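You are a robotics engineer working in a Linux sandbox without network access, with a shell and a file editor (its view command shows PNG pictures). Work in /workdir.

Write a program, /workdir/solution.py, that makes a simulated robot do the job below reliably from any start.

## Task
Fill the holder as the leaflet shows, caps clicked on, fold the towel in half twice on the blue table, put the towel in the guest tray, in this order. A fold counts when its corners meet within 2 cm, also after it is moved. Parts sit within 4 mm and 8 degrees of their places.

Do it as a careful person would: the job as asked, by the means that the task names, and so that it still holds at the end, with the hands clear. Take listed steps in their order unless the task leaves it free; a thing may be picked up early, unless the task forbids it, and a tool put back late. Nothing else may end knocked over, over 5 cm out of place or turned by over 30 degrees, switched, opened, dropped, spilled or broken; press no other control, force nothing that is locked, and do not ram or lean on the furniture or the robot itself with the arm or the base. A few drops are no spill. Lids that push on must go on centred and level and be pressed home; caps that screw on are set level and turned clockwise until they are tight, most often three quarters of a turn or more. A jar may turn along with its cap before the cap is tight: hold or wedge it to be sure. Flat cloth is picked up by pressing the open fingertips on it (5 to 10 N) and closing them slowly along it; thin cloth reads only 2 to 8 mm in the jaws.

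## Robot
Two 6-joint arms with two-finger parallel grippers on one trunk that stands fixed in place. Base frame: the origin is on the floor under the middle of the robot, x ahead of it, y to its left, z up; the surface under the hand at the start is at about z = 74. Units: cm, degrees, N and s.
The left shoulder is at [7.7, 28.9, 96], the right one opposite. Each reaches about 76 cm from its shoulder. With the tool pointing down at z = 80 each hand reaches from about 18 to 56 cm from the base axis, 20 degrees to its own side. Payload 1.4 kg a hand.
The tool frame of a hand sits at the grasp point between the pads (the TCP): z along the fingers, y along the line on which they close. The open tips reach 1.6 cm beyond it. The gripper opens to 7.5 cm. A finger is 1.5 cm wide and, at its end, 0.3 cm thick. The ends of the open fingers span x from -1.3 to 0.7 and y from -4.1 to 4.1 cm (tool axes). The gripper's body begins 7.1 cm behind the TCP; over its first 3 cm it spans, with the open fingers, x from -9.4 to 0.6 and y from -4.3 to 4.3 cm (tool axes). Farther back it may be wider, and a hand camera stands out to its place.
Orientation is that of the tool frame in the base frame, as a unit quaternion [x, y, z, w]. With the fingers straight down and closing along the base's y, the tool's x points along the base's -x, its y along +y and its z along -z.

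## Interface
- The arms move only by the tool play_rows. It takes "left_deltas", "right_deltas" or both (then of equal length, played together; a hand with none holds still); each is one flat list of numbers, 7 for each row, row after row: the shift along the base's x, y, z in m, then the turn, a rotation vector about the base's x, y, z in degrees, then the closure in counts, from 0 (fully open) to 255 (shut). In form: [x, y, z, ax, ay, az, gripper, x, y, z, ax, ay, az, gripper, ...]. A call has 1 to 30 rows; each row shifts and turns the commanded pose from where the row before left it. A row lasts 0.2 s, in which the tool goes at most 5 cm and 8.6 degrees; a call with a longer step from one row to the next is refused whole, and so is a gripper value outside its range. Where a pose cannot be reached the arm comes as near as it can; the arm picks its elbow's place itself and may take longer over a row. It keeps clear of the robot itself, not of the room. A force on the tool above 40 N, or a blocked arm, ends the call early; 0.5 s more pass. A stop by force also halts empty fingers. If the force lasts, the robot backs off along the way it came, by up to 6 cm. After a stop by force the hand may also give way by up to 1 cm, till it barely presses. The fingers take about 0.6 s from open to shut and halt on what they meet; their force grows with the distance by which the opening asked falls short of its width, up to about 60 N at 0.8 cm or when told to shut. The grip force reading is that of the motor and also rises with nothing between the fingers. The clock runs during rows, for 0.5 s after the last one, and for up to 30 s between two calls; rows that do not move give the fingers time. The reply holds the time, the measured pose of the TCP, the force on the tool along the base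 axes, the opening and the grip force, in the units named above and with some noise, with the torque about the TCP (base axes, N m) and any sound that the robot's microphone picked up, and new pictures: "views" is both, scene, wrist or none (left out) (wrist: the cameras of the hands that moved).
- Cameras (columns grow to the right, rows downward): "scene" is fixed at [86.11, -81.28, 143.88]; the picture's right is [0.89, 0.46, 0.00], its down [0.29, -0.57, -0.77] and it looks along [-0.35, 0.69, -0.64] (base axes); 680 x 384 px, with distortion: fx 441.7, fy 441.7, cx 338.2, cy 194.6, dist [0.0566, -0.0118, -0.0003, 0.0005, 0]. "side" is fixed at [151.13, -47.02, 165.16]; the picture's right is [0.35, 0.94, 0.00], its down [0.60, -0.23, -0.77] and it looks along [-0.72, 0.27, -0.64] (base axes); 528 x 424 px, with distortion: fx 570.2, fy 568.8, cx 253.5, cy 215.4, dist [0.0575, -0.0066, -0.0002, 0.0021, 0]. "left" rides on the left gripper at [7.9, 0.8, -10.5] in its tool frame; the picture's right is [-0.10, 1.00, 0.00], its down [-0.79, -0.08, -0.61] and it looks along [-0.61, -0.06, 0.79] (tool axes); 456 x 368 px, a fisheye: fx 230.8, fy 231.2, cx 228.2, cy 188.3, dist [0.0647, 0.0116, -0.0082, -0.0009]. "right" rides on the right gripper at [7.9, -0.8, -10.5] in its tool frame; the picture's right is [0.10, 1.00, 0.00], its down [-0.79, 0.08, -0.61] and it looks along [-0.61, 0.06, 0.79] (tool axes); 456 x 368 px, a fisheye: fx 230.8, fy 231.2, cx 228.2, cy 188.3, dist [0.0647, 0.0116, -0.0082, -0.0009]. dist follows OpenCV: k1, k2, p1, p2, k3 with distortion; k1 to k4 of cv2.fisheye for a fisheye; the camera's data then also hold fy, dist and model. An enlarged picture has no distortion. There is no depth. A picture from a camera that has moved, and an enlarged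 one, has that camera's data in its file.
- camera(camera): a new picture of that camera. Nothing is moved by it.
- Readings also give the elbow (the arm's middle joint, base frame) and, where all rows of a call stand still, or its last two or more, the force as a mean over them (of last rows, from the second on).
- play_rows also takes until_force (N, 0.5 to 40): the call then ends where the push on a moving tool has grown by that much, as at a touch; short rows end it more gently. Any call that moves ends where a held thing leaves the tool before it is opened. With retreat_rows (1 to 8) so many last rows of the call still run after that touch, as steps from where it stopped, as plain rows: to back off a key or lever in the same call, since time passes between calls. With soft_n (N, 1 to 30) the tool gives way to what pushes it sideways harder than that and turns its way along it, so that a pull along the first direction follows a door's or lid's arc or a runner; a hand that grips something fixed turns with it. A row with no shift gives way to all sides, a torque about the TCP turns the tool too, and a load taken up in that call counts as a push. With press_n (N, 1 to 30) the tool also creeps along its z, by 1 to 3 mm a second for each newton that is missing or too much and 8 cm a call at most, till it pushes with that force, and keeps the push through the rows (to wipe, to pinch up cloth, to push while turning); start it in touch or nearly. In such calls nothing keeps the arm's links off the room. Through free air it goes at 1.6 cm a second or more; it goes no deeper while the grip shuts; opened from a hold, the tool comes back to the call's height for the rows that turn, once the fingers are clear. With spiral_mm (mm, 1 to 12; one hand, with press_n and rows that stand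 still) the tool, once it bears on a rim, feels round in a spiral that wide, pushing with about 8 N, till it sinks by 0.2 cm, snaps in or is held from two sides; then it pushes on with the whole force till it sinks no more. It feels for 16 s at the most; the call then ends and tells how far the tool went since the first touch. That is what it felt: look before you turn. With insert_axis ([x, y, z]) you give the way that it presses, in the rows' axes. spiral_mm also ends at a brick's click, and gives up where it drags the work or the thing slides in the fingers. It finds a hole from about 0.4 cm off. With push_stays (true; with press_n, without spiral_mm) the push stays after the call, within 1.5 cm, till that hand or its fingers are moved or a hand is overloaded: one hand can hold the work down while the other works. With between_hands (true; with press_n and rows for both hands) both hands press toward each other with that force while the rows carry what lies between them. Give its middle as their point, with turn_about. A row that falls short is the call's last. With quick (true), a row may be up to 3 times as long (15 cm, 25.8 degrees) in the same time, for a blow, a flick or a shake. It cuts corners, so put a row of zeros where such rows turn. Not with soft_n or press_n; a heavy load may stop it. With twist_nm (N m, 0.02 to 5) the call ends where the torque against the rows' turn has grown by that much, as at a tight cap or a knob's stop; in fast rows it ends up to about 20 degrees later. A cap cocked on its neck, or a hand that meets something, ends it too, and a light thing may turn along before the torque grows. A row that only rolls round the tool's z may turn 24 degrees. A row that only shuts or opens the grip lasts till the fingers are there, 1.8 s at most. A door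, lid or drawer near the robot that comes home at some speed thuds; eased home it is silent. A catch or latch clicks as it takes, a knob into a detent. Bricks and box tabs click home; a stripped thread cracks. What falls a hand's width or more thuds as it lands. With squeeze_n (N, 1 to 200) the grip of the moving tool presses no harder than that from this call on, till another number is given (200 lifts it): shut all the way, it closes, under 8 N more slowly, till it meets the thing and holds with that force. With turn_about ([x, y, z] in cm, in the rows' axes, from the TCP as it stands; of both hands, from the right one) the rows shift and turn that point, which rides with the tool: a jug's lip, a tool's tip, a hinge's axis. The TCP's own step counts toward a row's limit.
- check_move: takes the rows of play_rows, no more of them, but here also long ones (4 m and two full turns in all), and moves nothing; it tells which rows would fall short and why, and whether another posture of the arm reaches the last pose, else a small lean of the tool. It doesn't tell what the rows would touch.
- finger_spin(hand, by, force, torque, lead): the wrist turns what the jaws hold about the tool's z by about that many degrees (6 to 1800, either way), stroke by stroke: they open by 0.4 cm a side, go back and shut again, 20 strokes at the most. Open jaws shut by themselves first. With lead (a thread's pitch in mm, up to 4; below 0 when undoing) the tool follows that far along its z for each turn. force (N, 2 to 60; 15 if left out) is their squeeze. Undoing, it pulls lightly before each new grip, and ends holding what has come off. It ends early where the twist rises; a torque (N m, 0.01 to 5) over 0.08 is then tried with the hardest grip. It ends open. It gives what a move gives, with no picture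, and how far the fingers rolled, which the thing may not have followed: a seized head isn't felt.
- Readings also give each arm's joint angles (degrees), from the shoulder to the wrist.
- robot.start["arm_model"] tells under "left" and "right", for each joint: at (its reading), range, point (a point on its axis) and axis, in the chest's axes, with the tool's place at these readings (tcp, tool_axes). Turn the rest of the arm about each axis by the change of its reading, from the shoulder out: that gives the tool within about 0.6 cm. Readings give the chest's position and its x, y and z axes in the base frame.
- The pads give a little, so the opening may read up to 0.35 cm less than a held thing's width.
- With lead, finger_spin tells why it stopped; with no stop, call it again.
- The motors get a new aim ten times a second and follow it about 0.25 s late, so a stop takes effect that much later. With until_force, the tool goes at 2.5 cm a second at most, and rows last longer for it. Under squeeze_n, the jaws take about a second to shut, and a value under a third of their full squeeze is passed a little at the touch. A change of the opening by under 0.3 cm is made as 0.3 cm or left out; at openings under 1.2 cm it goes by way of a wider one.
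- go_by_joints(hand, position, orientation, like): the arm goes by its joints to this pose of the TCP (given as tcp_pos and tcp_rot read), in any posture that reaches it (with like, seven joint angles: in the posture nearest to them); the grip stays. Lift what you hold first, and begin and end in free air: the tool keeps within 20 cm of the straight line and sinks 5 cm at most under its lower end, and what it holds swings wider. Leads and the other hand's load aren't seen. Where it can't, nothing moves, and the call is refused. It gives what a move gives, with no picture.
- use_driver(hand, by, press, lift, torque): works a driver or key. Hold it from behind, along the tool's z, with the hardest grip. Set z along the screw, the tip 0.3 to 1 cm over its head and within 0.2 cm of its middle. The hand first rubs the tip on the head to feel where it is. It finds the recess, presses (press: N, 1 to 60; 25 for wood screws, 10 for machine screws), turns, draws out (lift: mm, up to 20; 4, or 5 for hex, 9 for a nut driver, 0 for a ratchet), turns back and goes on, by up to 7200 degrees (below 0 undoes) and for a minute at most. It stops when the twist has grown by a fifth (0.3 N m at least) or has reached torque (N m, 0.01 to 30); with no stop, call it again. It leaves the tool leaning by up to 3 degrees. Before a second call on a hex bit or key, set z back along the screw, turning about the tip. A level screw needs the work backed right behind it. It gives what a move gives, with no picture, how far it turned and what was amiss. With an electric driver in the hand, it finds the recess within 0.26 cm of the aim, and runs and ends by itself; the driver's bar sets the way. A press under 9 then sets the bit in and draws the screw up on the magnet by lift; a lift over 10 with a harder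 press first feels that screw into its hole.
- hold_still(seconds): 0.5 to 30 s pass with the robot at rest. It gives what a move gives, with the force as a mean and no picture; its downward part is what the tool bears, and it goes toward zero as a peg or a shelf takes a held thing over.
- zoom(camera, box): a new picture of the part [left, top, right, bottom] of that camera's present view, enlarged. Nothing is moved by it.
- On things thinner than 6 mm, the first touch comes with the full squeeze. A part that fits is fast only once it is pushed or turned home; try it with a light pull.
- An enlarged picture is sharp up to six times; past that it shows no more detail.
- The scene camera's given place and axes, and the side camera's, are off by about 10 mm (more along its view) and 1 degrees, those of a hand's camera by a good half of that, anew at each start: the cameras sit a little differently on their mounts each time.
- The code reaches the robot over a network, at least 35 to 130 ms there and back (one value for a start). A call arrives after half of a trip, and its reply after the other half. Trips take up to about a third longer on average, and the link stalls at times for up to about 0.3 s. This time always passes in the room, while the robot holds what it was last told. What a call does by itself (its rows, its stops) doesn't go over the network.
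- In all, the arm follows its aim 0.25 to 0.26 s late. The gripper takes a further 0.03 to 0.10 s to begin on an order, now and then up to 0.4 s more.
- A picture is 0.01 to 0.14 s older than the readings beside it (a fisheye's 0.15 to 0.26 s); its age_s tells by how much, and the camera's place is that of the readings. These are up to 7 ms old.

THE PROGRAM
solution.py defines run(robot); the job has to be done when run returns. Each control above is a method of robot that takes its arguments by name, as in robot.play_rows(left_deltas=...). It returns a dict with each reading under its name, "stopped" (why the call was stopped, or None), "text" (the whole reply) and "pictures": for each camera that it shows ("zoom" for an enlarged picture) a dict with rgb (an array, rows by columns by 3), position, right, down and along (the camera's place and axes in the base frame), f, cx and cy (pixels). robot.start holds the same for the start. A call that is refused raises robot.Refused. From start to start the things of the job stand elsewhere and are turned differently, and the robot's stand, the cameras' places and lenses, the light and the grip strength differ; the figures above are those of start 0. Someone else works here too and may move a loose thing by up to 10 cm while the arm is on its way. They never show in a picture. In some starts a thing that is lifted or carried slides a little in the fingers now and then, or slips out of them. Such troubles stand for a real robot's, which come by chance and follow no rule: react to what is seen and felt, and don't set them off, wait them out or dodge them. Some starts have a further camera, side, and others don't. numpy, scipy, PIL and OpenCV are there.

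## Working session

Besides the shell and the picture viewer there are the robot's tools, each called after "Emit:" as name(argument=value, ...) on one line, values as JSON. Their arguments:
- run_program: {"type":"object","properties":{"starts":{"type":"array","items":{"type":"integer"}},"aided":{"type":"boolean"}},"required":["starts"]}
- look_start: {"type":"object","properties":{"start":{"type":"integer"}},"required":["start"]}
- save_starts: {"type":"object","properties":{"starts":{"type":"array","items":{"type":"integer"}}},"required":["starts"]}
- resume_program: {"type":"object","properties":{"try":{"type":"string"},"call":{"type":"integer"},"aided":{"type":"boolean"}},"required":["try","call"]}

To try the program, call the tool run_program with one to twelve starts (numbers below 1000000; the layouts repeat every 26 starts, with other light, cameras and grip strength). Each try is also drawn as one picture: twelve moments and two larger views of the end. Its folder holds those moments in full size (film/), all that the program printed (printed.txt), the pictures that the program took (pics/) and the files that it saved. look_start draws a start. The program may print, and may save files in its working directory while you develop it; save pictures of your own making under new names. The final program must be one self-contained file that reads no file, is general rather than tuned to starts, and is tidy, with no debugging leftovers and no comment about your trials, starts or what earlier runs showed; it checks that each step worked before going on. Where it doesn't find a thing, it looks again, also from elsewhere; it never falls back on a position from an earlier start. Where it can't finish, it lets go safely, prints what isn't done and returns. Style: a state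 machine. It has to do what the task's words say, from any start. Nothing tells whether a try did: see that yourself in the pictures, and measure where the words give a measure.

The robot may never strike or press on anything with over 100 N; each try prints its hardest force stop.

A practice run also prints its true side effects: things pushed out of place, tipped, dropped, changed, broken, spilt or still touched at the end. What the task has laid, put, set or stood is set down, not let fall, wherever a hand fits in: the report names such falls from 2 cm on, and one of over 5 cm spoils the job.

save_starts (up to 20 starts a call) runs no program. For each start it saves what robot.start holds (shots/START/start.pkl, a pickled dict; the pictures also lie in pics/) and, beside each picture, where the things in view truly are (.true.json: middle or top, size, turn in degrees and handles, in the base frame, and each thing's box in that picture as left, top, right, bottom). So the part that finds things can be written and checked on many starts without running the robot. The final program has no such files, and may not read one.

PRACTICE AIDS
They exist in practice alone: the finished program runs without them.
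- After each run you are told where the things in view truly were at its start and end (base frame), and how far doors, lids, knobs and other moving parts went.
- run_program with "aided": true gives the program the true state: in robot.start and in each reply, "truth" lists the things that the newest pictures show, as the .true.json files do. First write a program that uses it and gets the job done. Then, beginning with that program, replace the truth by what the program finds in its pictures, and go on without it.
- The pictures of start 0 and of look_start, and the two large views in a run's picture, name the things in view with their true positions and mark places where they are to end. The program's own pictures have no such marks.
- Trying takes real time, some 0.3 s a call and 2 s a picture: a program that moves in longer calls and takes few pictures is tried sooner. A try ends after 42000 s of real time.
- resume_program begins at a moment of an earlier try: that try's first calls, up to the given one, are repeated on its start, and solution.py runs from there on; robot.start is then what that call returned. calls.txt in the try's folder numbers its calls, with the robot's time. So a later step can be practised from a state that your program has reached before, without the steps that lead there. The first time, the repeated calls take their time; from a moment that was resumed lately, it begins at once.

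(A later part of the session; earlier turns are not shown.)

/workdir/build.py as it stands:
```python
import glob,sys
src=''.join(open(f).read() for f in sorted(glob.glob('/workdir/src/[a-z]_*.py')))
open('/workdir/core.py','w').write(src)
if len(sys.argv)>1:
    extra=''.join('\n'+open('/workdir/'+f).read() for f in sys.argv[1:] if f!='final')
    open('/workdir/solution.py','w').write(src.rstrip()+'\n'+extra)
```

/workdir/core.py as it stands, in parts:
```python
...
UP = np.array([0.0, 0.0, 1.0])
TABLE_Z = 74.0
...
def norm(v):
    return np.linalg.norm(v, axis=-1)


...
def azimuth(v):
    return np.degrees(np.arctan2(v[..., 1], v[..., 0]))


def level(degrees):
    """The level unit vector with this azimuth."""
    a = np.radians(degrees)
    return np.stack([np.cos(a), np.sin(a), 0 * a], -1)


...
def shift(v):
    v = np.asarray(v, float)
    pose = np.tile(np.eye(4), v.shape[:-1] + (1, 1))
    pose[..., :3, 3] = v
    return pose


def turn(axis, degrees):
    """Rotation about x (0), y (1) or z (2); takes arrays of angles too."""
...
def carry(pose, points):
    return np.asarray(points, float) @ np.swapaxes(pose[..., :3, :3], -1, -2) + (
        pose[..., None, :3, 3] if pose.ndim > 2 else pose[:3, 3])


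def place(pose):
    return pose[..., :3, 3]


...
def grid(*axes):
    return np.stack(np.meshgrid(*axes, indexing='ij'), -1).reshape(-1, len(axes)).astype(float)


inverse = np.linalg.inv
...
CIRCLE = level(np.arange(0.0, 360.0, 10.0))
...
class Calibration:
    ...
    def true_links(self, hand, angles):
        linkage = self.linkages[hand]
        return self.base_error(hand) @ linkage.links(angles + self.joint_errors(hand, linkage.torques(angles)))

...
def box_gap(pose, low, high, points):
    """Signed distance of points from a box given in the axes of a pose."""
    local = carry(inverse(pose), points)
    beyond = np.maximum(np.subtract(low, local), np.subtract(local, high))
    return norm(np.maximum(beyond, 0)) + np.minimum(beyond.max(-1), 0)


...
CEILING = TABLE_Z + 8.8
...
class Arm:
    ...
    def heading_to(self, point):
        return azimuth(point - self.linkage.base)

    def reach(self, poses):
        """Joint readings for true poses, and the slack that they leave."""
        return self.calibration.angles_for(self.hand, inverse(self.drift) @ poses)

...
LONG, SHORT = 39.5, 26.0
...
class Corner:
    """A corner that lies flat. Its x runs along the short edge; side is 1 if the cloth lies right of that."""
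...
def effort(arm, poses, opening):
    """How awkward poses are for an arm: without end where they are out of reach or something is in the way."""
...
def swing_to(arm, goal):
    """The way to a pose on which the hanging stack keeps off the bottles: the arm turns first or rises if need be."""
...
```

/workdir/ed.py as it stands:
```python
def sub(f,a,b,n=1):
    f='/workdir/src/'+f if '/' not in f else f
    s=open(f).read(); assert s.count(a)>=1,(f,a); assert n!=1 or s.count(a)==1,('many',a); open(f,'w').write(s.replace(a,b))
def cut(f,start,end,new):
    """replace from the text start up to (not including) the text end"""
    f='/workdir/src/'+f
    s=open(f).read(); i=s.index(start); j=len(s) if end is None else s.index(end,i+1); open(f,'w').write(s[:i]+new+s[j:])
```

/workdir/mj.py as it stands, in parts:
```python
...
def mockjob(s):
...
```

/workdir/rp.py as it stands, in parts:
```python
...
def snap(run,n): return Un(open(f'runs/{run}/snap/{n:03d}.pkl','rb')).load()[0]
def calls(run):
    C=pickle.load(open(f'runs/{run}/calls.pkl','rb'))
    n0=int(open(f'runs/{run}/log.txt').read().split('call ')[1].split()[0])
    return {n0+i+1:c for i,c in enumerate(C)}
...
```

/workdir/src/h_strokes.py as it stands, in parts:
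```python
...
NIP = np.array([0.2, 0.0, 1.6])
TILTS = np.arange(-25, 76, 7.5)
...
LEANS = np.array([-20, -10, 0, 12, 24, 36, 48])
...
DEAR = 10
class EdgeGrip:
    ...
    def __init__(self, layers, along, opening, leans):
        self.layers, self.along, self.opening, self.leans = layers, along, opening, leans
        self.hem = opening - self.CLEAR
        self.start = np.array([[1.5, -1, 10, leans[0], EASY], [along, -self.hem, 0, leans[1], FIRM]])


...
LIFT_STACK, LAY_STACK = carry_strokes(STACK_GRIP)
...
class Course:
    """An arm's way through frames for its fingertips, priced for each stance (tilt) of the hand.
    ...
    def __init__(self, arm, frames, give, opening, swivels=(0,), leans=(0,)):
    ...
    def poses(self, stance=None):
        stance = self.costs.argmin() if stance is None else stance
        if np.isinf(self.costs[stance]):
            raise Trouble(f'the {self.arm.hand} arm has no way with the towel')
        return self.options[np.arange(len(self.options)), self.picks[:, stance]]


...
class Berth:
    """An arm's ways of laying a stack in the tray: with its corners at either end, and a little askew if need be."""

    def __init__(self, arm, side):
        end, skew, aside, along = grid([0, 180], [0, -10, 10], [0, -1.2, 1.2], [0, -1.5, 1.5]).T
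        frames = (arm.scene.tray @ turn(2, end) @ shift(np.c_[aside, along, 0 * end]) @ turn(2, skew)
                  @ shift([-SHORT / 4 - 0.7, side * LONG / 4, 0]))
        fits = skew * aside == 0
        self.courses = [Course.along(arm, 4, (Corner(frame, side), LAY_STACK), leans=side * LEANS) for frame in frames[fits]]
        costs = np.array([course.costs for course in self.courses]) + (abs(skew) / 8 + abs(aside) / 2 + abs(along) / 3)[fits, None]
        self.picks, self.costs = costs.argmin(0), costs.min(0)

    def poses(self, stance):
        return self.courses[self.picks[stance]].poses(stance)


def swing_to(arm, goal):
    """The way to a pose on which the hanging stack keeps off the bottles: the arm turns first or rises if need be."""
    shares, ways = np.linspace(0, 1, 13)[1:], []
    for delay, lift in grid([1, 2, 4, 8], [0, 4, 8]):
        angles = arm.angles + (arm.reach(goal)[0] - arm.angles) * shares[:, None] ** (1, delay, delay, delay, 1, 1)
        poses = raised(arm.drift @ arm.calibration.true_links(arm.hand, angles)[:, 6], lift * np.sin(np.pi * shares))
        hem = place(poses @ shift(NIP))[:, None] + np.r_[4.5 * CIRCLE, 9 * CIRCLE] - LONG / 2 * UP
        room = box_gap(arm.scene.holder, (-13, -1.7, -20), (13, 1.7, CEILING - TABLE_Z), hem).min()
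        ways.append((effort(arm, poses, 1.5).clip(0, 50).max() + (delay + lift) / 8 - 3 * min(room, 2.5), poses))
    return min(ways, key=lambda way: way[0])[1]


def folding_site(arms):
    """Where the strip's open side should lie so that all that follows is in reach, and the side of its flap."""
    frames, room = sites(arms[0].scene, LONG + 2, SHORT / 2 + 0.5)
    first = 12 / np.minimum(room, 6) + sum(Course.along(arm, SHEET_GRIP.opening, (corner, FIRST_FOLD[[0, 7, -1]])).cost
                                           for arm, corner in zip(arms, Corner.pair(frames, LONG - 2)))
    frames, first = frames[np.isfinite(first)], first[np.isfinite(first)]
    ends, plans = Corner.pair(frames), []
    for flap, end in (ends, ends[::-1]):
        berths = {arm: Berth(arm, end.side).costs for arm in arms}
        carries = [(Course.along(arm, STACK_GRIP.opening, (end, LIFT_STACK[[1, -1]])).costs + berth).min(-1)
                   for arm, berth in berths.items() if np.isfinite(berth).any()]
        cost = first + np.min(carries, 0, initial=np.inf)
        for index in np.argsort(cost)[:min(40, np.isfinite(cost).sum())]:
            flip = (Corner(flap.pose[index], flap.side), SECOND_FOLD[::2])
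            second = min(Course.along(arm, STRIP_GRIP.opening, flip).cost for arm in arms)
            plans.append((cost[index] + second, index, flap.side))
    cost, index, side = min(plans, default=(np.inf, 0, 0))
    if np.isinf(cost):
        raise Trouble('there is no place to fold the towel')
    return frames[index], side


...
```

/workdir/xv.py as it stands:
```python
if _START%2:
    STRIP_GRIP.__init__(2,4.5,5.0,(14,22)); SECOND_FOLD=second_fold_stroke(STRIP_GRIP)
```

```bash
cd /workdir && cat > /tmp/e.py <<'E'
import sys; sys.path.insert(0,'/workdir')
from ed import *
cut('h_strokes.py',"    def __init__(self, arm, side):\n        end, skew","    def poses(self, stance):\n        return self.courses",'''    def __init__(self, arm, side):
        end, skew, aside, along = grid([0, 180], np.arange(-24, 25, 8), np.arange(-2.4, 2.5, 1.2), [-1.5, 0, 1.5]).T
        frames = (arm.scene.tray @ turn(2, end) @ shift(np.c_[aside, along, 0 * end]) @ turn(2, skew)
                  @ shift([-SHORT / 4 - 0.7, side * LONG / 4, 0]))
        sideways = abs(skew) / 6 + abs(aside)
        for allowed in (1.4, 2.8, 4.1):
            fits = sideways < allowed
            self.courses = [Course.along(arm, 4, (Corner(frame, side), LAY_STACK), leans=side * LEANS) for frame in frames[fits]]
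            costs = np.array([course.costs for course in self.courses]) + (0.6 * sideways ** 2 + abs(along) / 3)[fits, None]
            if costs.min() < DEAR or norm(place(arm.scene.tray) - arm.linkage.base) > 85:
                break
        self.picks, self.costs = costs.argmin(0), costs.min(0)

''')
E
python /tmp/e.py; python build.py; cat > /tmp/p.py <<'E'
import sys; sys.path.insert(0,'/workdir')
from mj import *
for s in (0,4,7,8,11,14,15,16,17):
    job,W=mockjob(s); sc=job.scene; print(s,place(sc.tray)[:2],round(azimuth(sc.tray[:3,1])),end=' ')
    for a in job.arms:
        for sd in (1,-1):
            B=Berth(a,sd)
            if B.costs.min()<20:
                k=B.costs.argmin(); P=B.poses(k)@shift(NIP); q=carry(inverse(sc.tray),place(P))[[0,7],:2]; q=q*np.sign(q[1,1]*sd)*(1,sd)
                print('|',a.hand[0],sd,'%.1f'%B.costs[k],TILTS[k],'r %.0f'%norm((place(P[0])-a.linkage.base)[:2]),q.round(1).tolist(),end=' ')
    print()
E
python /tmp/p.py
```

```text
0 [ 75.  -30.8] 59 | r 1 14.2 50.0 r 69 [[5.1, -11.8], [-5.1, 4.4]] | r -1 3.9 42.5 r 76 [[0.5, -11.5], [-2.2, 7.5]] 
4 [65.7  8.3] 39 | l 1 8.3 50.0 r 62 [[3.7, -12.4], [-4.2, 5.1]] | l -1 2.4 42.5 r 71 [[0.5, -11.5], [-2.2, 7.5]] 
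7 [ 75.7 -10.7] 54 | r -1 10.9 42.5 r 79 [[-2.7, -9.7], [-0.1, 9.3]] 
8 [ 23.7 -28.8] -58 | l 1 7.5 -10.0 r 74 [[0.1, -13.0], [0.1, 6.2]] | l -1 3.5 50.0 r 73 [[0.5, -11.5], [-2.2, 7.5]] | r 1 6.7 -10.0 r 25 [[-2.7, -12.7], [-0.1, 6.3]] | r -1 1.6 5.0 r 16 [[0.5, -11.5], [-2.2, 7.5]] 
11 [ 74.5 -20.1] 54 | r 1 15.4 -10.0 r 79 [[-4.2, -9.2], [1.0, 9.2]] | r -1 4.3 42.5 r 77 [[0.5, -10.0], [-2.2, 9.0]] 
14 [ 74.2 -25.5] 47 | r 1 9.6 -10.0 r 79 [[-2.7, -11.2], [-0.1, 7.8]] | r -1 3.9 42.5 r 76 [[0.5, -10.0], [-2.2, 9.0]] 
15 [ 72.4 -21.5] 54 | r 1 13.6 -2.5 r 78 [[-4.2, -10.7], [1.0, 7.7]] | r -1 3.2 42.5 r 76 [[0.5, -11.5], [-2.2, 7.5]] 
16 [ 76.8 -30. ] 45 | r -1 5.5 42.5 r 79 [[0.5, -10.0], [-2.2, 9.0]] 
17 [ 72.6 -26.6] 71 | r 1 5.5 50.0 r 65 [[2.1, -12.8], [-3.2, 5.6]] | r -1 3.0 42.5 r 72 [[0.5, -11.5], [-2.2, 7.5]] 
```

```bash
cd /workdir && python build.py dev.py xv.py && python -c "import ast;ast.parse(open('solution.py').read())" && cat > /tmp/p.py <<'E'
import sys,time; sys.path.insert(0,'/workdir')
from rp import *
import core
# dry run of the stack's swing and the second fold on stored states
for run,n,m in (('056_start64',390,404),('056_start52',443,None),('056_start60',426,None)):
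    job=snap(run,n); C=calls(run); m=m or next(int(l.split()[0]) for l in open(f'runs/{run}/log.txt') if 'take_stack>sweep' in l)
    job.link.readings.update(C[m][2]); arm=job.right; B=Berth(arm,-1); P=swing_to(arm,B.poses(B.costs.argmin())[0])
    print(place(P@shift(NIP))[::2].round().tolist(),effort(arm,P,1.5).max())
E
python /tmp/p.py
```

```text
[[37.0, 8.0, 97.0], [46.0, 3.0, 101.0], [53.0, -4.0, 103.0], [60.0, -12.0, 104.0], [64.0, -23.0, 102.0], [67.0, -34.0, 99.0]] 0.9835028897824045
[[41.0, -10.0, 95.0], [43.0, -12.0, 95.0], [46.0, -15.0, 95.0], [51.0, -17.0, 95.0], [60.0, -18.0, 96.0], [74.0, -20.0, 97.0]] 1.639693537665644
[[38.0, 3.0, 96.0], [35.0, -2.0, 97.0], [32.0, -6.0, 97.0], [29.0, -10.0, 98.0], [25.0, -14.0, 98.0], [21.0, -17.0, 97.0]] 1.0308307874317895
```

```bash
cd /workdir && cat > /tmp/e.py <<'E'
import sys; sys.path.insert(0,'/workdir')
from ed import *
cut('h_strokes.py',"def swing_to(arm, goal):","def folding_site(arms):",'''def swing_to(arm, goal):
    """The way to a pose on which the hanging stack keeps off the bottles: the arm draws in or rises if need be."""
    shares, ways = np.linspace(0, 1, 13)[1:, None], []
    for delay, inward, lift in grid([1, 3], [0, 6, 12], [0, 4, 8]):
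        angles = arm.angles + (arm.reach(goal)[0] - arm.angles) * shares ** (1, delay, delay, delay, 1, 1)
        poses = arm.drift @ arm.calibration.true_links(arm.hand, angles)[:, 6]
        poses = shift((lift * UP - inward * level(arm.heading_to(place(poses)))) * np.sin(np.pi * shares)) @ poses
        hem = place(poses @ shift(NIP))[:, None] + np.r_[4.5 * CIRCLE, 9 * CIRCLE] - (LONG / 2 + 1) * UP
        room = box_gap(arm.scene.holder, (-13, -1.7, -20), (13, 1.7, CEILING - TABLE_Z), hem).min(1)
        ways.append((effort(arm, poses, 1.5).clip(0, 50).max() + (delay + inward + lift) / 12 - room.clip(-9, 2.5).sum(), poses))
    return min(ways, key=lambda way: way[0])[1]


''')
E
python /tmp/e.py; python build.py dev.py xv.py; python /tmp/p.py
```

```text
[[34.0, 5.0, 95.0], [37.0, -4.0, 95.0], [39.0, -11.0, 96.0], [44.0, -17.0, 96.0], [52.0, -24.0, 96.0], [62.0, -33.0, 96.0]] 0.8333333333333333
[[41.0, -10.0, 95.0], [44.0, -12.0, 95.0], [47.0, -14.0, 95.0], [54.0, -16.0, 96.0], [64.0, -18.0, 97.0], [76.0, -20.0, 97.0]] 1.639693537665644
[[38.0, 3.0, 96.0], [35.0, -2.0, 97.0], [32.0, -6.0, 97.0], [29.0, -10.0, 98.0], [25.0, -14.0, 98.0], [21.0, -17.0, 97.0]] 1.0308307874317895
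```

Emit:
run_program(starts=[81,84,87,88,89,91,93,94,95,98,99,100], aided=true)

```text
start 81: the program ran to its end; ended at 557 s after 289 calls; force stops 0; side effects: none; picture: runs/057_start81/film.png
truly, at the start (base frame, cm): mini shampoo bottle middle [51.7, 18.0, 77.6], turned 176.0 degrees; mini hair oil bottle middle [76.4, 18.5, 77.6], turned 27.0 degrees; mini body wash bottle middle [32.2, 11.8, 77.6], turned 161.0 degrees; mini lotion bottle middle [62.8, 14.0, 77.6], turned -108.0 degrees; talc shaker middle [52.3, 7.5, 77.3], turned 70.0 degrees; bottle cap middle [45.7, 26.6, 74.8], turned -64.0 degrees; bottle cap middle [54.1, 23.5, 74.8], turned 90.0 degrees; bottle cap middle [52.6, 38.8, 74.8], turned -158.0 degrees; bottle cap middle [46.7, 10.9, 74.8], turned 67.0 degrees; towel middle [46.9, -14.5, 76.3], its own corners [[43.2, -5.2, 74.3], [43.0, -18.4, 74.3], [44.2, -27.9, 74.3], [49.9, -3.7, 74.3]], 26% lying open; blue table top [64.0, -7.0, 74.0], turned -90.0 degrees; tray top [48.1, -42.3, 74.5], turned -119.0 degrees; bottle holder middle [62.5, -7.0, 75.2], turned -90.0 degrees; guest tray middle [48.1, -42.3, 75.4], turned -119.0 degrees
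truly, at the end (base frame, cm): mini shampoo bottle middle [51.7, 17.9, 77.6], turned 177.0 degrees; mini hair oil bottle middle [76.4, 18.5, 77.6], turned 27.0 degrees; mini body wash bottle middle [61.9, -8.2, 77.9], turned 157.0 degrees; mini lotion bottle middle [62.4, -12.6, 78.4], turned -68.0 degrees; talc shaker middle [62.6, -20.4, 78.0], turned -2.0 degrees; bottle cap middle [45.7, 26.6, 74.8], turned -64.0 degrees; bottle cap middle [54.1, 23.5, 74.8], turned 90.0 degrees; bottle cap middle [52.6, 38.8, 74.8], turned -158.0 degrees; bottle cap middle [46.7, 10.9, 74.8], turned 67.0 degrees; towel middle [46.9, -14.5, 76.3], its own corners [[43.2, -5.2, 74.3], [43.0, -18.4, 74.3], [44.2, -27.9, 74.3], [49.9, -3.7, 74.3]], 26% lying open; blue table top [64.0, -7.0, 74.0], turned -90.0 degrees; tray top [48.1, -42.3, 74.5], turned -119.0 degrees; guest tray middle [48.1, -42.3, 75.4], turned -119.0 degrees
Setback in pick: the talc is not as it was seen before.
Setback in pick: the talc is not as it was seen before.
Setback in pick: the talc is not as it was seen before.
Setback in pick: the talc is not as it was seen before.
Setback in pick: the talc is not as it was seen before.
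Setback in pick: the talc is not as it was seen before.
Setback in put: the talc does not go into its place.
Setback in put: the talc does not go into its place.
Setback in pick: the fingers closed to 2.51 cm on the talc.
Setback in pick: the shampoo is not as it was seen before.
Not done: the shampoo is not in the holder.
Not done: the shampoo has no cap on.
Not done: the hair oil is not in the holder.
Not done: the hair oil has no cap on.
Not done: the body wash has no cap on.
Not done: the lotion has no cap on.
Not done: the towel does not lie folded in the tray; 0 of its 2 folds are made.

start 84: the program ran to its end; ended at 866 s after 501 calls; force stops 0; side effects: none; picture: runs/057_start84/film.png
truly, at the start (base frame, cm): mini shampoo bottle middle [47.7, 12.6, 77.6], turned 77.0 degrees; mini hair oil bottle middle [50.3, -3.4, 77.6], turned 110.0 degrees; mini body wash bottle middle [56.1, 30.5, 77.6], turned 128.0 degrees; mini lotion bottle middle [55.2, 11.6, 77.6], turned -19.0 degrees; talc shaker middle [28.8, 6.5, 77.3], turned 2.0 degrees; bottle cap middle [58.2, 5.8, 74.8], turned -74.0 degrees; bottle cap middle [32.8, -2.3, 74.8], turned -29.0 degrees; bottle cap middle [36.0, 9.8, 74.8], turned -11.0 degrees; bottle cap middle [42.2, 20.1, 74.8], turned 7.0 degrees; towel middle [44.4, -16.5, 76.4], its own corners [[41.8, -7.2, 74.3], [39.3, -19.4, 74.3], [37.8, -23.8, 77.9], [48.5, -4.7, 74.3]], 24% lying open; blue table top [59.0, -12.0, 74.0], turned -90.0 degrees; tray top [49.1, -52.3, 74.5], turned -106.0 degrees; bottle holder middle [57.5, -12.0, 75.2], turned -90.0 degrees; guest tray middle [49.1, -52.3, 75.4], turned -106.0 degrees
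truly, at the end (base frame, cm): mini shampoo bottle middle [57.4, -0.8, 78.4], turned 70.0 degrees; mini hair oil bottle middle [57.4, -6.3, 78.4], turned 82.0 degrees; mini body wash bottle middle [57.5, -12.1, 78.4], turned 87.0 degrees; mini lotion bottle middle [57.5, -17.5, 78.4], turned -75.0 degrees; talc shaker middle [57.5, -23.2, 78.1], turned -50.0 degrees; bottle cap middle [57.4, -0.8, 81.9], turned -50.0 degrees; bottle cap middle [57.5, -17.5, 81.9], turned -61.0 degrees; bottle cap middle [57.5, -12.1, 81.9], turned -62.0 degrees; bottle cap middle [57.4, -6.3, 81.9], turned -23.0 degrees; towel middle [48.5, -52.4, 75.8], its own corners [[39.2, -45.7, 74.8], [39.8, -44.3, 74.9], [40.4, -44.8, 77.0], [41.5, -45.0, 74.8]], 26% lying open; blue table top [59.0, -12.0, 74.0], turned -90.0 degrees; tray top [48.8, -52.2, 74.5], turned -105.0 degrees; guest tray middle [48.8, -52.2, 75.4], turned -105.0 degrees
Setback in pick: the cap is not as it was seen before.
Setback in spread_out: the hands stopped: stopped in row 10 (right hand): the held thing left the tool; the commanded pose is now the measured one.
Done: the holder is filled and the folded towel lies in the tray.

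start 87: the program ran to its end; ended at 522 s after 339 calls; force stops 0; side effects: none; picture: runs/057_start87/film.png
truly, at the start (base frame, cm): mini shampoo bottle middle [52.2, 16.8, 77.6], turned 161.0 degrees; mini hair oil bottle middle [68.2, 28.1, 77.6], turned -171.0 degrees; mini body wash bottle middle [55.9, 23.9, 77.6], turned -159.0 degrees; mini lotion bottle middle [36.8, 41.5, 77.6], turned -45.0 degrees; talc shaker middle [66.4, 39.8, 77.3], turned 69.0 degrees; bottle cap middle [40.2, 27.5, 74.8], turned 140.0 degrees; bottle cap middle [46.7, 25.1, 74.8], turned 162.0 degrees; bottle cap middle [35.1, 32.9, 74.8], turned -22.0 degrees; bottle cap middle [50.5, 37.2, 74.8], turned -179.0 degrees; towel middle [44.9, -0.2, 76.2], its own corners [[40.5, 7.6, 74.3], [42.4, -5.3, 74.3], [42.3, -8.3, 78.3], [47.4, 12.1, 74.4]], 23% lying open; blue table top [64.0, 3.0, 74.0], turned -90.0 degrees; tray top [49.3, -31.6, 74.5], turned -67.0 degrees; guest tray middle [49.3, -31.6, 75.4], turned -67.0 degrees; bottle holder middle [62.5, 3.0, 75.2], turned -90.0 degrees
truly, at the end (base frame, cm): mini shampoo bottle middle [62.6, 14.3, 78.4], turned 144.0 degrees; mini hair oil bottle middle [62.5, 8.8, 78.4], turned 170.0 degrees; mini body wash bottle middle [62.4, 3.1, 78.4], turned -163.0 degrees; mini lotion bottle middle [62.4, -2.4, 78.4], turned -97.0 degrees; talc shaker middle [62.6, -8.3, 78.1], turned 24.0 degrees; bottle cap middle [62.4, 3.1, 81.9], turned 118.0 degrees; bottle cap middle [62.4, -2.4, 81.9], turned 139.0 degrees; bottle cap middle [62.5, 8.8, 81.9], turned -48.0 degrees; bottle cap middle [70.0, 11.4, 74.8], turned -22.0 degrees; towel middle [47.7, 28.8, 76.4], its own corners [[48.1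, 33.0, 74.2], [49.8, 38.2, 74.9], [46.5, 18.4, 74.7], [42.1, 35.8, 74.3]], 20% lying open; blue table top [64.0, 3.0, 74.0], turned -90.0 degrees; tray top [49.3, -31.6, 74.5], turned -67.0 degrees; guest tray middle [49.3, -31.6, 75.4], turned -67.0 degrees
Setback in put: the left arm stopped: stopped in row 9 (left hand): the held thing left the tool; the commanded pose is now the measured one.
Not done: the shampoo has no cap on.
Not done: the towel does not lie folded in the tray; 0 of its 2 folds are made.

start 88: the program ran to its end; ended at 702 s after 389 calls; force stops 0; side effects: none; picture: runs/057_start88/film.png
truly, at the start (base frame, cm): mini shampoo bottle middle [45.1, 30.0, 77.6], turned 141.0 degrees; mini hair oil bottle middle [50.8, 25.2, 77.6], turned -102.0 degrees; mini body wash bottle middle [31.4, 12.1, 77.6], turned -39.0 degrees; mini lotion bottle middle [30.9, 5.8, 77.6], turned 87.0 degrees; talc shaker middle [38.8, 17.5, 77.3], turned 5.0 degrees; bottle cap middle [46.8, 38.3, 74.8], turned 135.0 degrees; bottle cap middle [45.4, 21.2, 74.8], turned 160.0 degrees; bottle cap middle [54.0, 31.1, 74.8], turned 13.0 degrees; bottle cap middle [26.1, 20.1, 74.8], turned 174.0 degrees; towel middle [45.5, -6.1, 76.2], its own corners [[44.8, 3.5, 74.3], [41.6, -10.0, 74.3], [39.7, -9.8, 77.0], [52.7, 3.6, 74.3]], 22% lying open; blue table top [59.0, -2.0, 74.0], turned -90.0 degrees; tray top [50.7, -39.1, 74.5], turned -67.0 degrees; bottle holder middle [57.5, -2.0, 75.2], turned -90.0 degrees
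truly, at the end (base frame, cm): mini shampoo bottle middle [57.5, 9.3, 78.4], turned 89.0 degrees; mini hair oil bottle middle [57.4, 3.7, 78.4], turned -123.0 degrees; mini body wash bottle middle [57.4, -1.9, 78.4], turned -19.0 degrees; mini lotion bottle middle [57.4, -7.5, 78.4], turned 141.0 degrees; talc shaker middle [57.6, -13.1, 78.1], turned -47.0 degrees; bottle cap middle [57.5, 9.3, 81.9], turned 102.0 degrees; bottle cap middle [57.4, -1.9, 81.9], turned 141.0 degrees; bottle cap middle [57.4, 3.7, 81.9], turned -15.0 degrees; bottle cap middle [57.4, -7.5, 81.9], turned 130.0 degrees; towel middle [49.3, -39.7, 75.8], its own corners [[38.1, -37.1, 74.8], [37.9, -37.9, 75.5], [38.2, -37.7, 77.2], [39.7, -37.0, 74.8]], 26% lying open; blue table top [59.0, -2.0, 74.0], turned -90.0 degrees; tray top [50.3, -39.2, 74.5], turned -67.0 degrees; guest tray middle [50.3, -39.2, 75.4], turned -67.0 degrees
Done: the holder is filled and the folded towel lies in the tray.

start 89: the program ran to its end; ended at 737 s after 400 calls; force stops 0; side effects: none; picture: runs/057_start89/film.png
truly, at the start (base frame, cm): mini shampoo bottle middle [47.9, 29.6, 77.6], turned 35.0 degrees; mini hair oil bottle middle [30.9, 48.5, 77.6], turned -173.0 degrees; mini body wash bottle middle [33.0, 16.1, 77.6], turned -88.0 degrees; mini lotion bottle middle [41.9, 19.9, 77.6], turned -124.0 degrees; talc shaker middle [26.8, 23.8, 77.3], turned 107.0 degrees; bottle cap middle [20.0, 22.1, 74.8], turned 82.0 degrees; bottle cap middle [34.2, 7.4, 74.8], turned 52.0 degrees; bottle cap middle [36.5, 33.7, 74.8], turned -138.0 degrees; bottle cap middle [22.1, 8.8, 74.8], turned -66.0 degrees; towel middle [50.9, -0.7, 76.3], its own corners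 [[44.9, 6.8, 74.3], [49.6, -5.6, 74.3], [50.2, -9.4, 78.6], [51.9, 12.0, 74.5]], 24% lying open; blue table top [60.8, 15.6, 74.0], turned -45.0 degrees; tray top [74.5, -20.1, 74.5], turned -36.0 degrees; bottle holder middle [59.8, 14.5, 75.2], turned -45.0 degrees
truly, at the end (base frame, cm): mini shampoo bottle middle [51.9, 22.5, 78.4], turned -9.0 degrees; mini hair oil bottle middle [55.8, 18.6, 78.4], turned 137.0 degrees; mini body wash bottle middle [59.8, 14.5, 78.4], turned -77.0 degrees; mini lotion bottle middle [63.7, 10.6, 78.4], turned -128.0 degrees; talc shaker middle [67.7, 6.4, 78.1], turned 162.0 degrees; bottle cap middle [51.9, 22.5, 81.9], turned 179.0 degrees; bottle cap middle [63.7, 10.6, 81.9], turned 72.0 degrees; bottle cap middle [59.8, 14.5, 81.9], turned -161.0 degrees; bottle cap middle [55.8, 18.6, 81.9], turned -130.0 degrees; towel middle [42.5, 3.4, 74.6], its own corners [[48.8, -16.1, 74.3], [25.2, 14.3, 74.3], [26.1, 14.4, 74.9], [50.2, -15.3, 75.6]], 52% lying open; blue table top [60.8, 15.6, 74.0], turned -45.0 degrees; tray top [74.5, -20.1, 74.5], turned -36.0 degrees
Setback in fold_across: the left arm has no way with the towel.
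Setback in fold_across: the left arm has no way with the towel.
Setback in fold_across: the left arm has no way with the towel.
Setback in fold_across: the left arm has no way with the towel.
Setback in fold_across: the left arm has no way with the towel.
Setback in fold_across: the left arm has no way with the towel.
Setback in fold_across: the left arm has no way with the towel.
Setback in fold_across: the left arm has no way with the towel.
Setback in fold_across: the left arm has no way with the towel.
Setback in fold_across: the left arm has no way with the towel.
Not done: the towel does not lie folded in the tray; 1 of its 2 folds are made.

start 91: the program ran to its end; ended at 747 s after 406 calls; force stops 0; side effects: none; picture: runs/057_start91/film.png
truly, at the start (base frame, cm): mini shampoo bottle middle [29.2, 9.9, 77.6], turned -143.0 degrees; mini hair oil bottle middle [67.8, 36.6, 77.6], turned -171.0 degrees; mini body wash bottle middle [41.6, 23.2, 77.6], turned 97.0 degrees; mini lotion bottle middle [28.3, 2.5, 77.6], turned 175.0 degrees; talc shaker middle [69.7, 23.1, 77.3], turned 28.0 degrees; bottle cap middle [45.6, 40.3, 74.8], turned -46.0 degrees; bottle cap middle [51.0, 15.9, 74.8], turned -170.0 degrees; bottle cap middle [41.7, 15.7, 74.8], turned 22.0 degrees; bottle cap middle [59.0, 36.2, 74.8], turned -175.0 degrees; towel middle [43.6, -4.3, 76.4], its own corners [[44.4, 5.5, 74.3], [39.3, -7.0, 74.3], [37.1, -9.8, 78.2], [52.0, 4.8, 74.5]], 23% lying open; blue table top [59.0, -2.0, 74.0], turned -90.0 degrees; tray top [44.9, -40.8, 74.5], turned -78.0 degrees; bottle holder middle [57.5, -2.0, 75.2], turned -90.0 degrees
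truly, at the end (base frame, cm): mini shampoo bottle middle [57.5, 9.2, 78.4], turned -139.0 degrees; mini hair oil bottle middle [57.4, 3.7, 78.4], turned 156.0 degrees; mini body wash bottle middle [57.5, -2.0, 78.4], turned 76.0 degrees; mini lotion bottle middle [57.5, -7.7, 78.4], turned 142.0 degrees; talc shaker middle [57.4, -13.1, 78.1], turned 24.0 degrees; bottle cap middle [57.5, 9.2, 81.9], turned -82.0 degrees; bottle cap middle [57.5, -2.0, 81.9], turned 176.0 degrees; bottle cap middle [57.5, -7.7, 81.9], turned -7.0 degrees; bottle cap middle [57.4, 3.7, 81.9], turned 151.0 degrees; towel middle [42.1, -41.8, 76.0], its own corners [[32.5, -39.5, 74.9], [32.7, -36.4, 77.5], [31.5, -38.4, 77.6], [31.4, -38.7, 76.5]], 27% lying open; blue table top [59.0, -2.0, 74.0], turned -90.0 degrees; tray top [44.7, -40.8, 74.5], turned -78.0 degrees; guest tray middle [44.7, -40.8, 75.4], turned -78.0 degrees
Setback in pick: the right arm stopped: stopped in row 6 (right hand): the held thing left the tool; the commanded pose is now the measured one.
Done: the holder is filled and the folded towel lies in the tray.

start 93: the program ran to its end; ended at 619 s after 364 calls; force stops 0; side effects: guest towel on the floor; picture: runs/057_start93/film.png
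truly, at the start (base frame, cm): mini shampoo bottle middle [31.3, 43.8, 77.6], turned -105.0 degrees; mini hair oil bottle middle [42.3, 14.3, 77.6], turned 137.0 degrees; mini body wash bottle middle [40.9, 28.9, 77.6], turned -115.0 degrees; mini lotion bottle middle [41.5, 38.5, 77.6], turned 151.0 degrees; talc shaker middle [27.2, 3.1, 77.3], turned -128.0 degrees; bottle cap middle [22.5, 15.8, 74.8], turned -12.0 degrees; bottle cap middle [24.1, 36.1, 74.8], turned 29.0 degrees; bottle cap middle [28.5, 22.2, 74.8], turned 178.0 degrees; bottle cap middle [37.4, 18.2, 74.8], turned -105.0 degrees; towel middle [50.1, -5.7, 76.2], its own corners [[42.2, -0.4, 74.3], [50.7, -11.1, 74.3], [51.4, -14.2, 77.0], [46.1, 6.0, 74.4]], 23% lying open; blue table top [57.3, 12.0, 74.0], turned -45.0 degrees; tray top [72.4, -21.5, 74.5], turned -36.0 degrees; bottle holder middle [56.2, 11.0, 75.2], turned -45.0 degrees; leaflet middle [73.4, 21.3, 87.3], turned -52.0 degrees
truly, at the end (base frame, cm): mini shampoo bottle middle [48.2, 18.9, 78.4], turned -163.0 degrees; mini hair oil bottle middle [52.4, 15.0, 78.4], turned 98.0 degrees; mini body wash bottle middle [56.2, 11.0, 78.4], turned -133.0 degrees; mini lotion bottle middle [60.3, 7.0, 78.4], turned 114.0 degrees; talc shaker middle [64.2, 2.9, 78.1], turned -87.0 degrees; bottle cap middle [48.2, 18.9, 81.9], turned 29.0 degrees; bottle cap middle [52.4, 14.9, 81.9], turned -82.0 degrees; bottle cap middle [56.2, 11.0, 81.9], turned -153.0 degrees; bottle cap middle [60.3, 7.0, 81.9], turned -106.0 degrees; towel middle [19.6, -49.3, 1.8], its own corners [[9.5, -48.1, 0.3], [12.0, -52.2, 0.4], [21.7, -37.4, 0.7], [19.4, -65.4, 0.8]], 29% lying open; blue table top [57.3, 12.0, 74.0], turned -45.0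 degrees; tray top [73.3, -21.4, 74.5], turned -35.0 degrees
Setback in spread_out: the towel has slipped from the fingers.
Setback in view_towel: the towel is not to be seen.
Setback in view_towel: the towel is not to be seen.
Setback in view_towel: the towel is not to be seen.
Setback in view_towel: the towel is not to be seen.
Setback in view_towel: the towel is not to be seen.
Setback in view_towel: the towel is not to be seen.
Setback in view_towel: the towel is not to be seen.
Setback in view_towel: the towel is not to be seen.
Setback in view_towel: the towel is not to be seen.
Not done: the towel does not lie folded in the tray; 0 of its 2 folds are made.

start 94: the program ran to its end; ended at 686 s after 413 calls; force stops 0; side effects: none; picture: runs/057_start94/film.png
truly, at the start (base frame, cm): mini shampoo bottle middle [36.3, -7.2, 77.6], turned 46.0 degrees; mini hair oil bottle middle [21.5, 8.5, 77.6], turned 44.0 degrees; mini body wash bottle middle [27.3, 11.8, 77.6], turned -112.0 degrees; mini lotion bottle middle [49.8, 18.4, 77.6], turned -54.0 degrees; talc shaker middle [50.9, 29.9, 77.3], turned 132.0 degrees; bottle cap middle [42.7, 35.5, 74.8], turned 35.0 degrees; bottle cap middle [31.3, 40.8, 74.8], turned 17.0 degrees; bottle cap middle [30.2, 0.8, 74.8], turned -6.0 degrees; bottle cap middle [50.4, 7.9, 74.8], turned -76.0 degrees; towel middle [57.3, -15.8, 76.4], its own corners [[51.0, -8.3, 74.3], [56.1, -20.8, 74.3], [56.6, -24.3, 78.3], [57.0, -3.5, 74.5]], 23% lying open; blue table top [64.3, 4.9, 74.0], turned -45.0 degrees; tray top [76.8, -30.0, 74.5], turned -45.0 degrees; bottle holder middle [63.3, 3.9, 75.2], turned -45.0 degrees
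truly, at the end (base frame, cm): mini shampoo bottle middle [55.2, 11.8, 78.4], turned 77.0 degrees; mini hair oil bottle middle [59.3, 7.9, 78.4], turned 131.0 degrees; mini body wash bottle middle [63.2, 3.9, 78.4], turned -37.0 degrees; mini lotion bottle middle [67.3, -0.1, 78.4], turned -62.0 degrees; talc shaker middle [71.3, -4.0, 78.1], turned 80.0 degrees; bottle cap middle [67.3, -0.1, 81.9], turned 0.0 degrees; bottle cap middle [59.3, 7.9, 81.9], turned -43.0 degrees; bottle cap middle [63.2, 3.9, 81.9], turned 19.0 degrees; bottle cap middle [55.2, 11.8, 81.9], turned -129.0 degrees; towel middle [73.2, -30.3, 75.9], its own corners [[62.1, -34.1, 74.8], [62.7, -33.2, 76.4], [63.2, -35.0, 76.2], [63.3, -35.8, 75.8]], 26% lying open; blue table top [64.3, 4.9, 74.0], turned -45.0 degrees; tray top [75.0, -31.0, 74.5], turned -44.0 degrees
Done: the holder is filled and the folded towel lies in the tray.

start 95: the program ran to its end; ended at 3026 s after 1510 calls; force stops 0; side effects: none; picture: runs/057_start95/film.png
truly, at the start (base frame, cm): mini shampoo bottle middle [45.6, 26.2, 77.6], turned 104.0 degrees; mini hair oil bottle middle [33.6, 12.4, 77.6], turned 99.0 degrees; mini body wash bottle middle [39.8, 14.4, 77.6], turned 143.0 degrees; mini lotion bottle middle [29.6, 17.2, 77.6], turned 110.0 degrees; talc shaker middle [31.3, -4.7, 77.3], turned -177.0 degrees; bottle cap middle [44.2, 32.6, 74.8], turned -167.0 degrees; bottle cap middle [28.1, 2.0, 74.8], turned -37.0 degrees; bottle cap middle [22.1, 14.7, 74.8], turned -79.0 degrees; bottle cap middle [33.8, 32.1, 74.8], turned -70.0 degrees; towel middle [45.2, -6.6, 76.3], its own corners [[36.7, -0.6, 74.3], [45.4, -11.9, 74.3], [47.1, -16.8, 75.6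], [41.1, 5.1, 74.3]], 23% lying open; blue table top [57.3, 12.0, 74.0], turned -45.0 degrees; tray top [72.6, -26.6, 74.5], turned -19.0 degrees; bottle holder middle [56.2, 11.0, 75.2], turned -45.0 degrees; leaflet middle [65.1, 33.0, 87.3], turned -51.0 degrees
truly, at the end (base frame, cm): mini shampoo bottle middle [48.4, 18.9, 78.4], turned 93.0 degrees; mini hair oil bottle middle [52.3, 14.9, 78.4], turned 102.0 degrees; mini body wash bottle middle [56.1, 11.0, 78.4], turned 132.0 degrees; mini lotion bottle middle [60.2, 7.0, 78.4], turned 145.0 degrees; talc shaker middle [64.3, 3.0, 78.1], turned -148.0 degrees; bottle cap middle [60.2, 7.0, 81.9], turned 167.0 degrees; bottle cap middle [52.3, 14.9, 81.9], turned -18.0 degrees; bottle cap middle [48.4, 18.9, 81.9], turned -50.0 degrees; bottle cap middle [56.1, 11.0, 81.9], turned -94.0 degrees; towel middle [40.9, -4.0, 75.0], its own corners [[60.3, -16.5, 74.8], [31.6, 9.6, 77.0], [29.0, 8.2, 74.3], [44.0, -5.7, 75.9]], 47% lying open; blue table top [57.3, 12.0, 74.0], turned -45.0 degrees; tray top [72.6, -26.6, 74.5], turned -19.0 degrees
Setback in spread_out: the fingers have missed the towel.
Setback in spread_out: something holds the left arm back.
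Setback in spread_out: the fingers have missed the towel.
Setback in spread_out: the fingers have missed the towel.
Setback in spread_out: the hands stopped: stopped in row 12 (right hand): the held thing left the tool; the commanded pose is now the measured one.
Setback in spread_out: the fingers have missed the towel.
Setback in spread_out: the hands stopped: stopped in row 6 (right hand): the held thing left the tool; the commanded pose is now the measured one.
Setback in spread_out: the fingers have missed the towel.
Setback in spread_out: the fingers have missed the towel.
Setback in spread_out: the fingers have missed the towel.
Not done: the towel does not lie folded in the tray; 0 of its 2 folds are made.

start 98: the program ran to its end; ended at 733 s after 433 calls; force stops 0; side effects: none; picture: runs/057_start98/film.png
truly, at the start (base frame, cm): mini shampoo bottle middle [59.1, 41.6, 77.6], turned 65.0 degrees; mini hair oil bottle middle [55.9, 30.5, 77.6], turned 135.0 degrees; mini body wash bottle middle [59.1, 17.7, 77.6], turned 123.0 degrees; mini lotion bottle middle [32.5, 9.7, 77.6], turned -116.0 degrees; talc shaker middle [50.0, 22.9, 77.3], turned -6.0 degrees; bottle cap middle [40.1, 33.2, 74.8], turned 152.0 degrees; bottle cap middle [48.7, 10.3, 74.8], turned -142.0 degrees; bottle cap middle [39.1, 13.4, 74.8], turned -148.0 degrees; bottle cap middle [45.5, 39.3, 74.8], turned 54.0 degrees; towel middle [34.4, -8.2, 76.4], its own corners [[36.9, 1.5, 74.3], [29.3, -9.7, 74.3], [27.1, -12.3, 78.8], [44.4, -0.4, 74.5]], 23% lying open; blue table top [59.0, -2.0, 74.0], turned -90.0 degrees; tray top [56.3, -43.2, 74.5], turned -105.0 degrees; bottle holder middle [57.5, -2.0, 75.2], turned -90.0 degrees
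truly, at the end (base frame, cm): mini shampoo bottle middle [57.6, 9.1, 78.4], turned 15.0 degrees; mini hair oil bottle middle [57.6, 3.7, 78.4], turned 92.0 degrees; mini body wash bottle middle [57.6, -2.0, 78.4], turned 105.0 degrees; mini lotion bottle middle [57.6, -7.7, 78.4], turned -114.0 degrees; talc shaker middle [57.6, -13.3, 78.1], turned -37.0 degrees; bottle cap middle [57.6, 9.1, 81.9], turned 124.0 degrees; bottle cap middle [57.6, -2.0, 81.9], turned -149.0 degrees; bottle cap middle [57.6, -7.7, 81.9], turned -176.0 degrees; bottle cap middle [57.6, 3.7, 81.9], turned 14.0 degrees; towel middle [56.9, -44.8, 75.9], its own corners [[49.3, -37.0, 74.8], [50.2, -36.2, 76.3], [49.3, -36.0, 75.8], [48.1, -37.4, 75.7]], 26% lying open; blue table top [59.0, -2.0, 74.0], turned -90.0 degrees; tray top [56.3, -43.2, 74.5], turned -105.0 degrees; guest tray middle [56.3, -43.2, 75.4], turned -105.0 degrees
Done: the holder is filled and the folded towel lies in the tray.

start 99: the program ran to its end; ended at 1094 s after 578 calls; force stops 0; side effects: none; picture: runs/057_start99/film.png
truly, at the start (base frame, cm): mini shampoo bottle middle [65.0, 15.1, 77.6], turned 95.0 degrees; mini hair oil bottle middle [32.2, 14.4, 77.6], turned 63.0 degrees; mini body wash bottle middle [47.0, 11.3, 77.6], turned -71.0 degrees; mini lotion bottle middle [45.2, 27.6, 77.6], turned -151.0 degrees; talc shaker middle [35.8, 34.3, 77.3], turned 153.0 degrees; bottle cap middle [52.1, 12.8, 74.8], turned -72.0 degrees; bottle cap middle [64.8, 20.1, 74.8], turned 69.0 degrees; bottle cap middle [37.7, 18.8, 74.8], turned -171.0 degrees; bottle cap middle [25.1, 27.8, 74.8], turned 61.0 degrees; towel middle [32.6, -11.8, 76.3], its own corners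 [[35.4, -2.6, 74.3], [27.5, -13.0, 74.3], [22.8, -17.1, 77.1], [41.8, -3.4, 74.3]], 23% lying open; blue table top [54.0, -7.0, 74.0], turned -90.0 degrees; tray top [43.6, -44.2, 74.5], turned -92.0 degrees; bottle holder middle [52.5, -7.0, 75.2], turned -90.0 degrees
truly, at the end (base frame, cm): mini shampoo bottle middle [52.4, 4.3, 78.4], turned 63.0 degrees; mini hair oil bottle middle [52.4, -1.3, 78.4], turned 47.0 degrees; mini body wash bottle middle [52.6, -6.9, 78.4], turned -70.0 degrees; mini lotion bottle middle [52.5, -12.5, 78.4], turned 170.0 degrees; talc shaker middle [52.6, -18.1, 78.1], turned 128.0 degrees; bottle cap middle [52.4, -1.3, 81.9], turned -84.0 degrees; bottle cap middle [52.6, -6.9, 81.9], turned 41.0 degrees; bottle cap middle [52.5, -12.5, 81.9], turned 153.0 degrees; bottle cap middle [52.4, 4.3, 81.9], turned 101.0 degrees; towel middle [42.0, -43.2, 75.9], its own corners [[32.9, -37.2, 75.7], [31.8, -37.7, 74.8], [35.2, -40.8, 74.8], [33.1, -36.4, 76.2]], 26% lying open; blue table top [54.0, -7.0, 74.0], turned -90.0 degrees; tray top [43.6, -44.2, 74.5], turned -92.0 degrees; guest tray middle [43.6, -44.2, 75.4], turned -92.0 degrees
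Setback in fold_lengthwise: the fingers have missed the towel.
Done: the holder is filled and the folded towel lies in the tray.

start 100: the program ran to its end; ended at 1686 s after 875 calls; force stops 0; side effects: none; picture: runs/057_start100/film.png
truly, at the start (base frame, cm): mini shampoo bottle middle [42.3, 26.1, 77.6], turned 59.0 degrees; mini hair oil bottle middle [43.4, 36.0, 77.6], turned 115.0 degrees; mini body wash bottle middle [31.2, 13.5, 77.6], turned -23.0 degrees; mini lotion bottle middle [35.2, 33.9, 77.6], turned 50.0 degrees; talc shaker middle [37.2, 17.1, 77.3], turned 14.0 degrees; bottle cap middle [22.3, 21.0, 74.8], turned -13.0 degrees; bottle cap middle [21.9, 36.5, 74.8], turned 140.0 degrees; bottle cap middle [20.2, 8.8, 74.8], turned 11.0 degrees; bottle cap middle [21.3, -0.1, 74.8], turned 116.0 degrees; towel middle [33.7, -10.0, 76.6], its own corners [[34.3, -0.1, 74.3], [28.2, -11.3, 74.3], [25.1, -14.6, 78.3], [42.1, -1.0, 74.3]], 23% lying open; blue table top [49.0, -2.0, 74.0], turned -90.0 degrees; tray top [44.0, -30.3, 74.5], turned -91.0 degrees; bottle holder middle [47.5, -2.0, 75.2], turned -90.0 degrees; leaflet middle [64.8, 5.8, 87.3], turned -93.0 degrees; guest tray middle [44.0, -30.3, 75.4], turned -91.0 degrees
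truly, at the end (base frame, cm): mini shampoo bottle middle [47.5, 9.2, 78.4], turned -17.0 degrees; mini hair oil bottle middle [47.6, 3.7, 78.4], turned 30.0 degrees; mini body wash bottle middle [47.5, -1.9, 78.4], turned -19.0 degrees; mini lotion bottle middle [47.5, -7.5, 78.4], turned 0.0 degrees; talc shaker middle [47.7, -13.2, 78.1], turned -20.0 degrees; bottle cap middle [47.5, -1.9, 81.9], turned 40.0 degrees; bottle cap middle [47.6, 3.7, 81.9], turned -169.0 degrees; bottle cap middle [47.5, 9.2, 81.9], turned 117.0 degrees; bottle cap middle [47.5, -7.5, 81.9], turned -8.0 degrees; towel middle [44.6, -30.1, 75.7], its own corners [[33.7, -27.0, 75.4], [34.1, -24.8, 74.8], [34.4, -27.1, 77.3], [35.0, -26.1, 74.8]], 27% lying open; blue table top [49.0, -2.0, 74.0], turned -90.0 degrees; tray top [44.0, -30.3, 74.5], turned -91.0 degrees; guest tray middle [44.0, -30.3, 75.4], turned -91.0 degrees
Setback in spread_out: the hands stopped: stopped in row 18 (right hand): the held thing left the tool; the commanded pose is now the measured one.
Setback in spread_out: the fingers have missed the towel.
Setback in spread_out: the hands stopped: stopped in row 4 (left hand): the held thing left the tool; the commanded pose is now the measured one.
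Done: the holder is filled and the folded towel lies in the tray.
```

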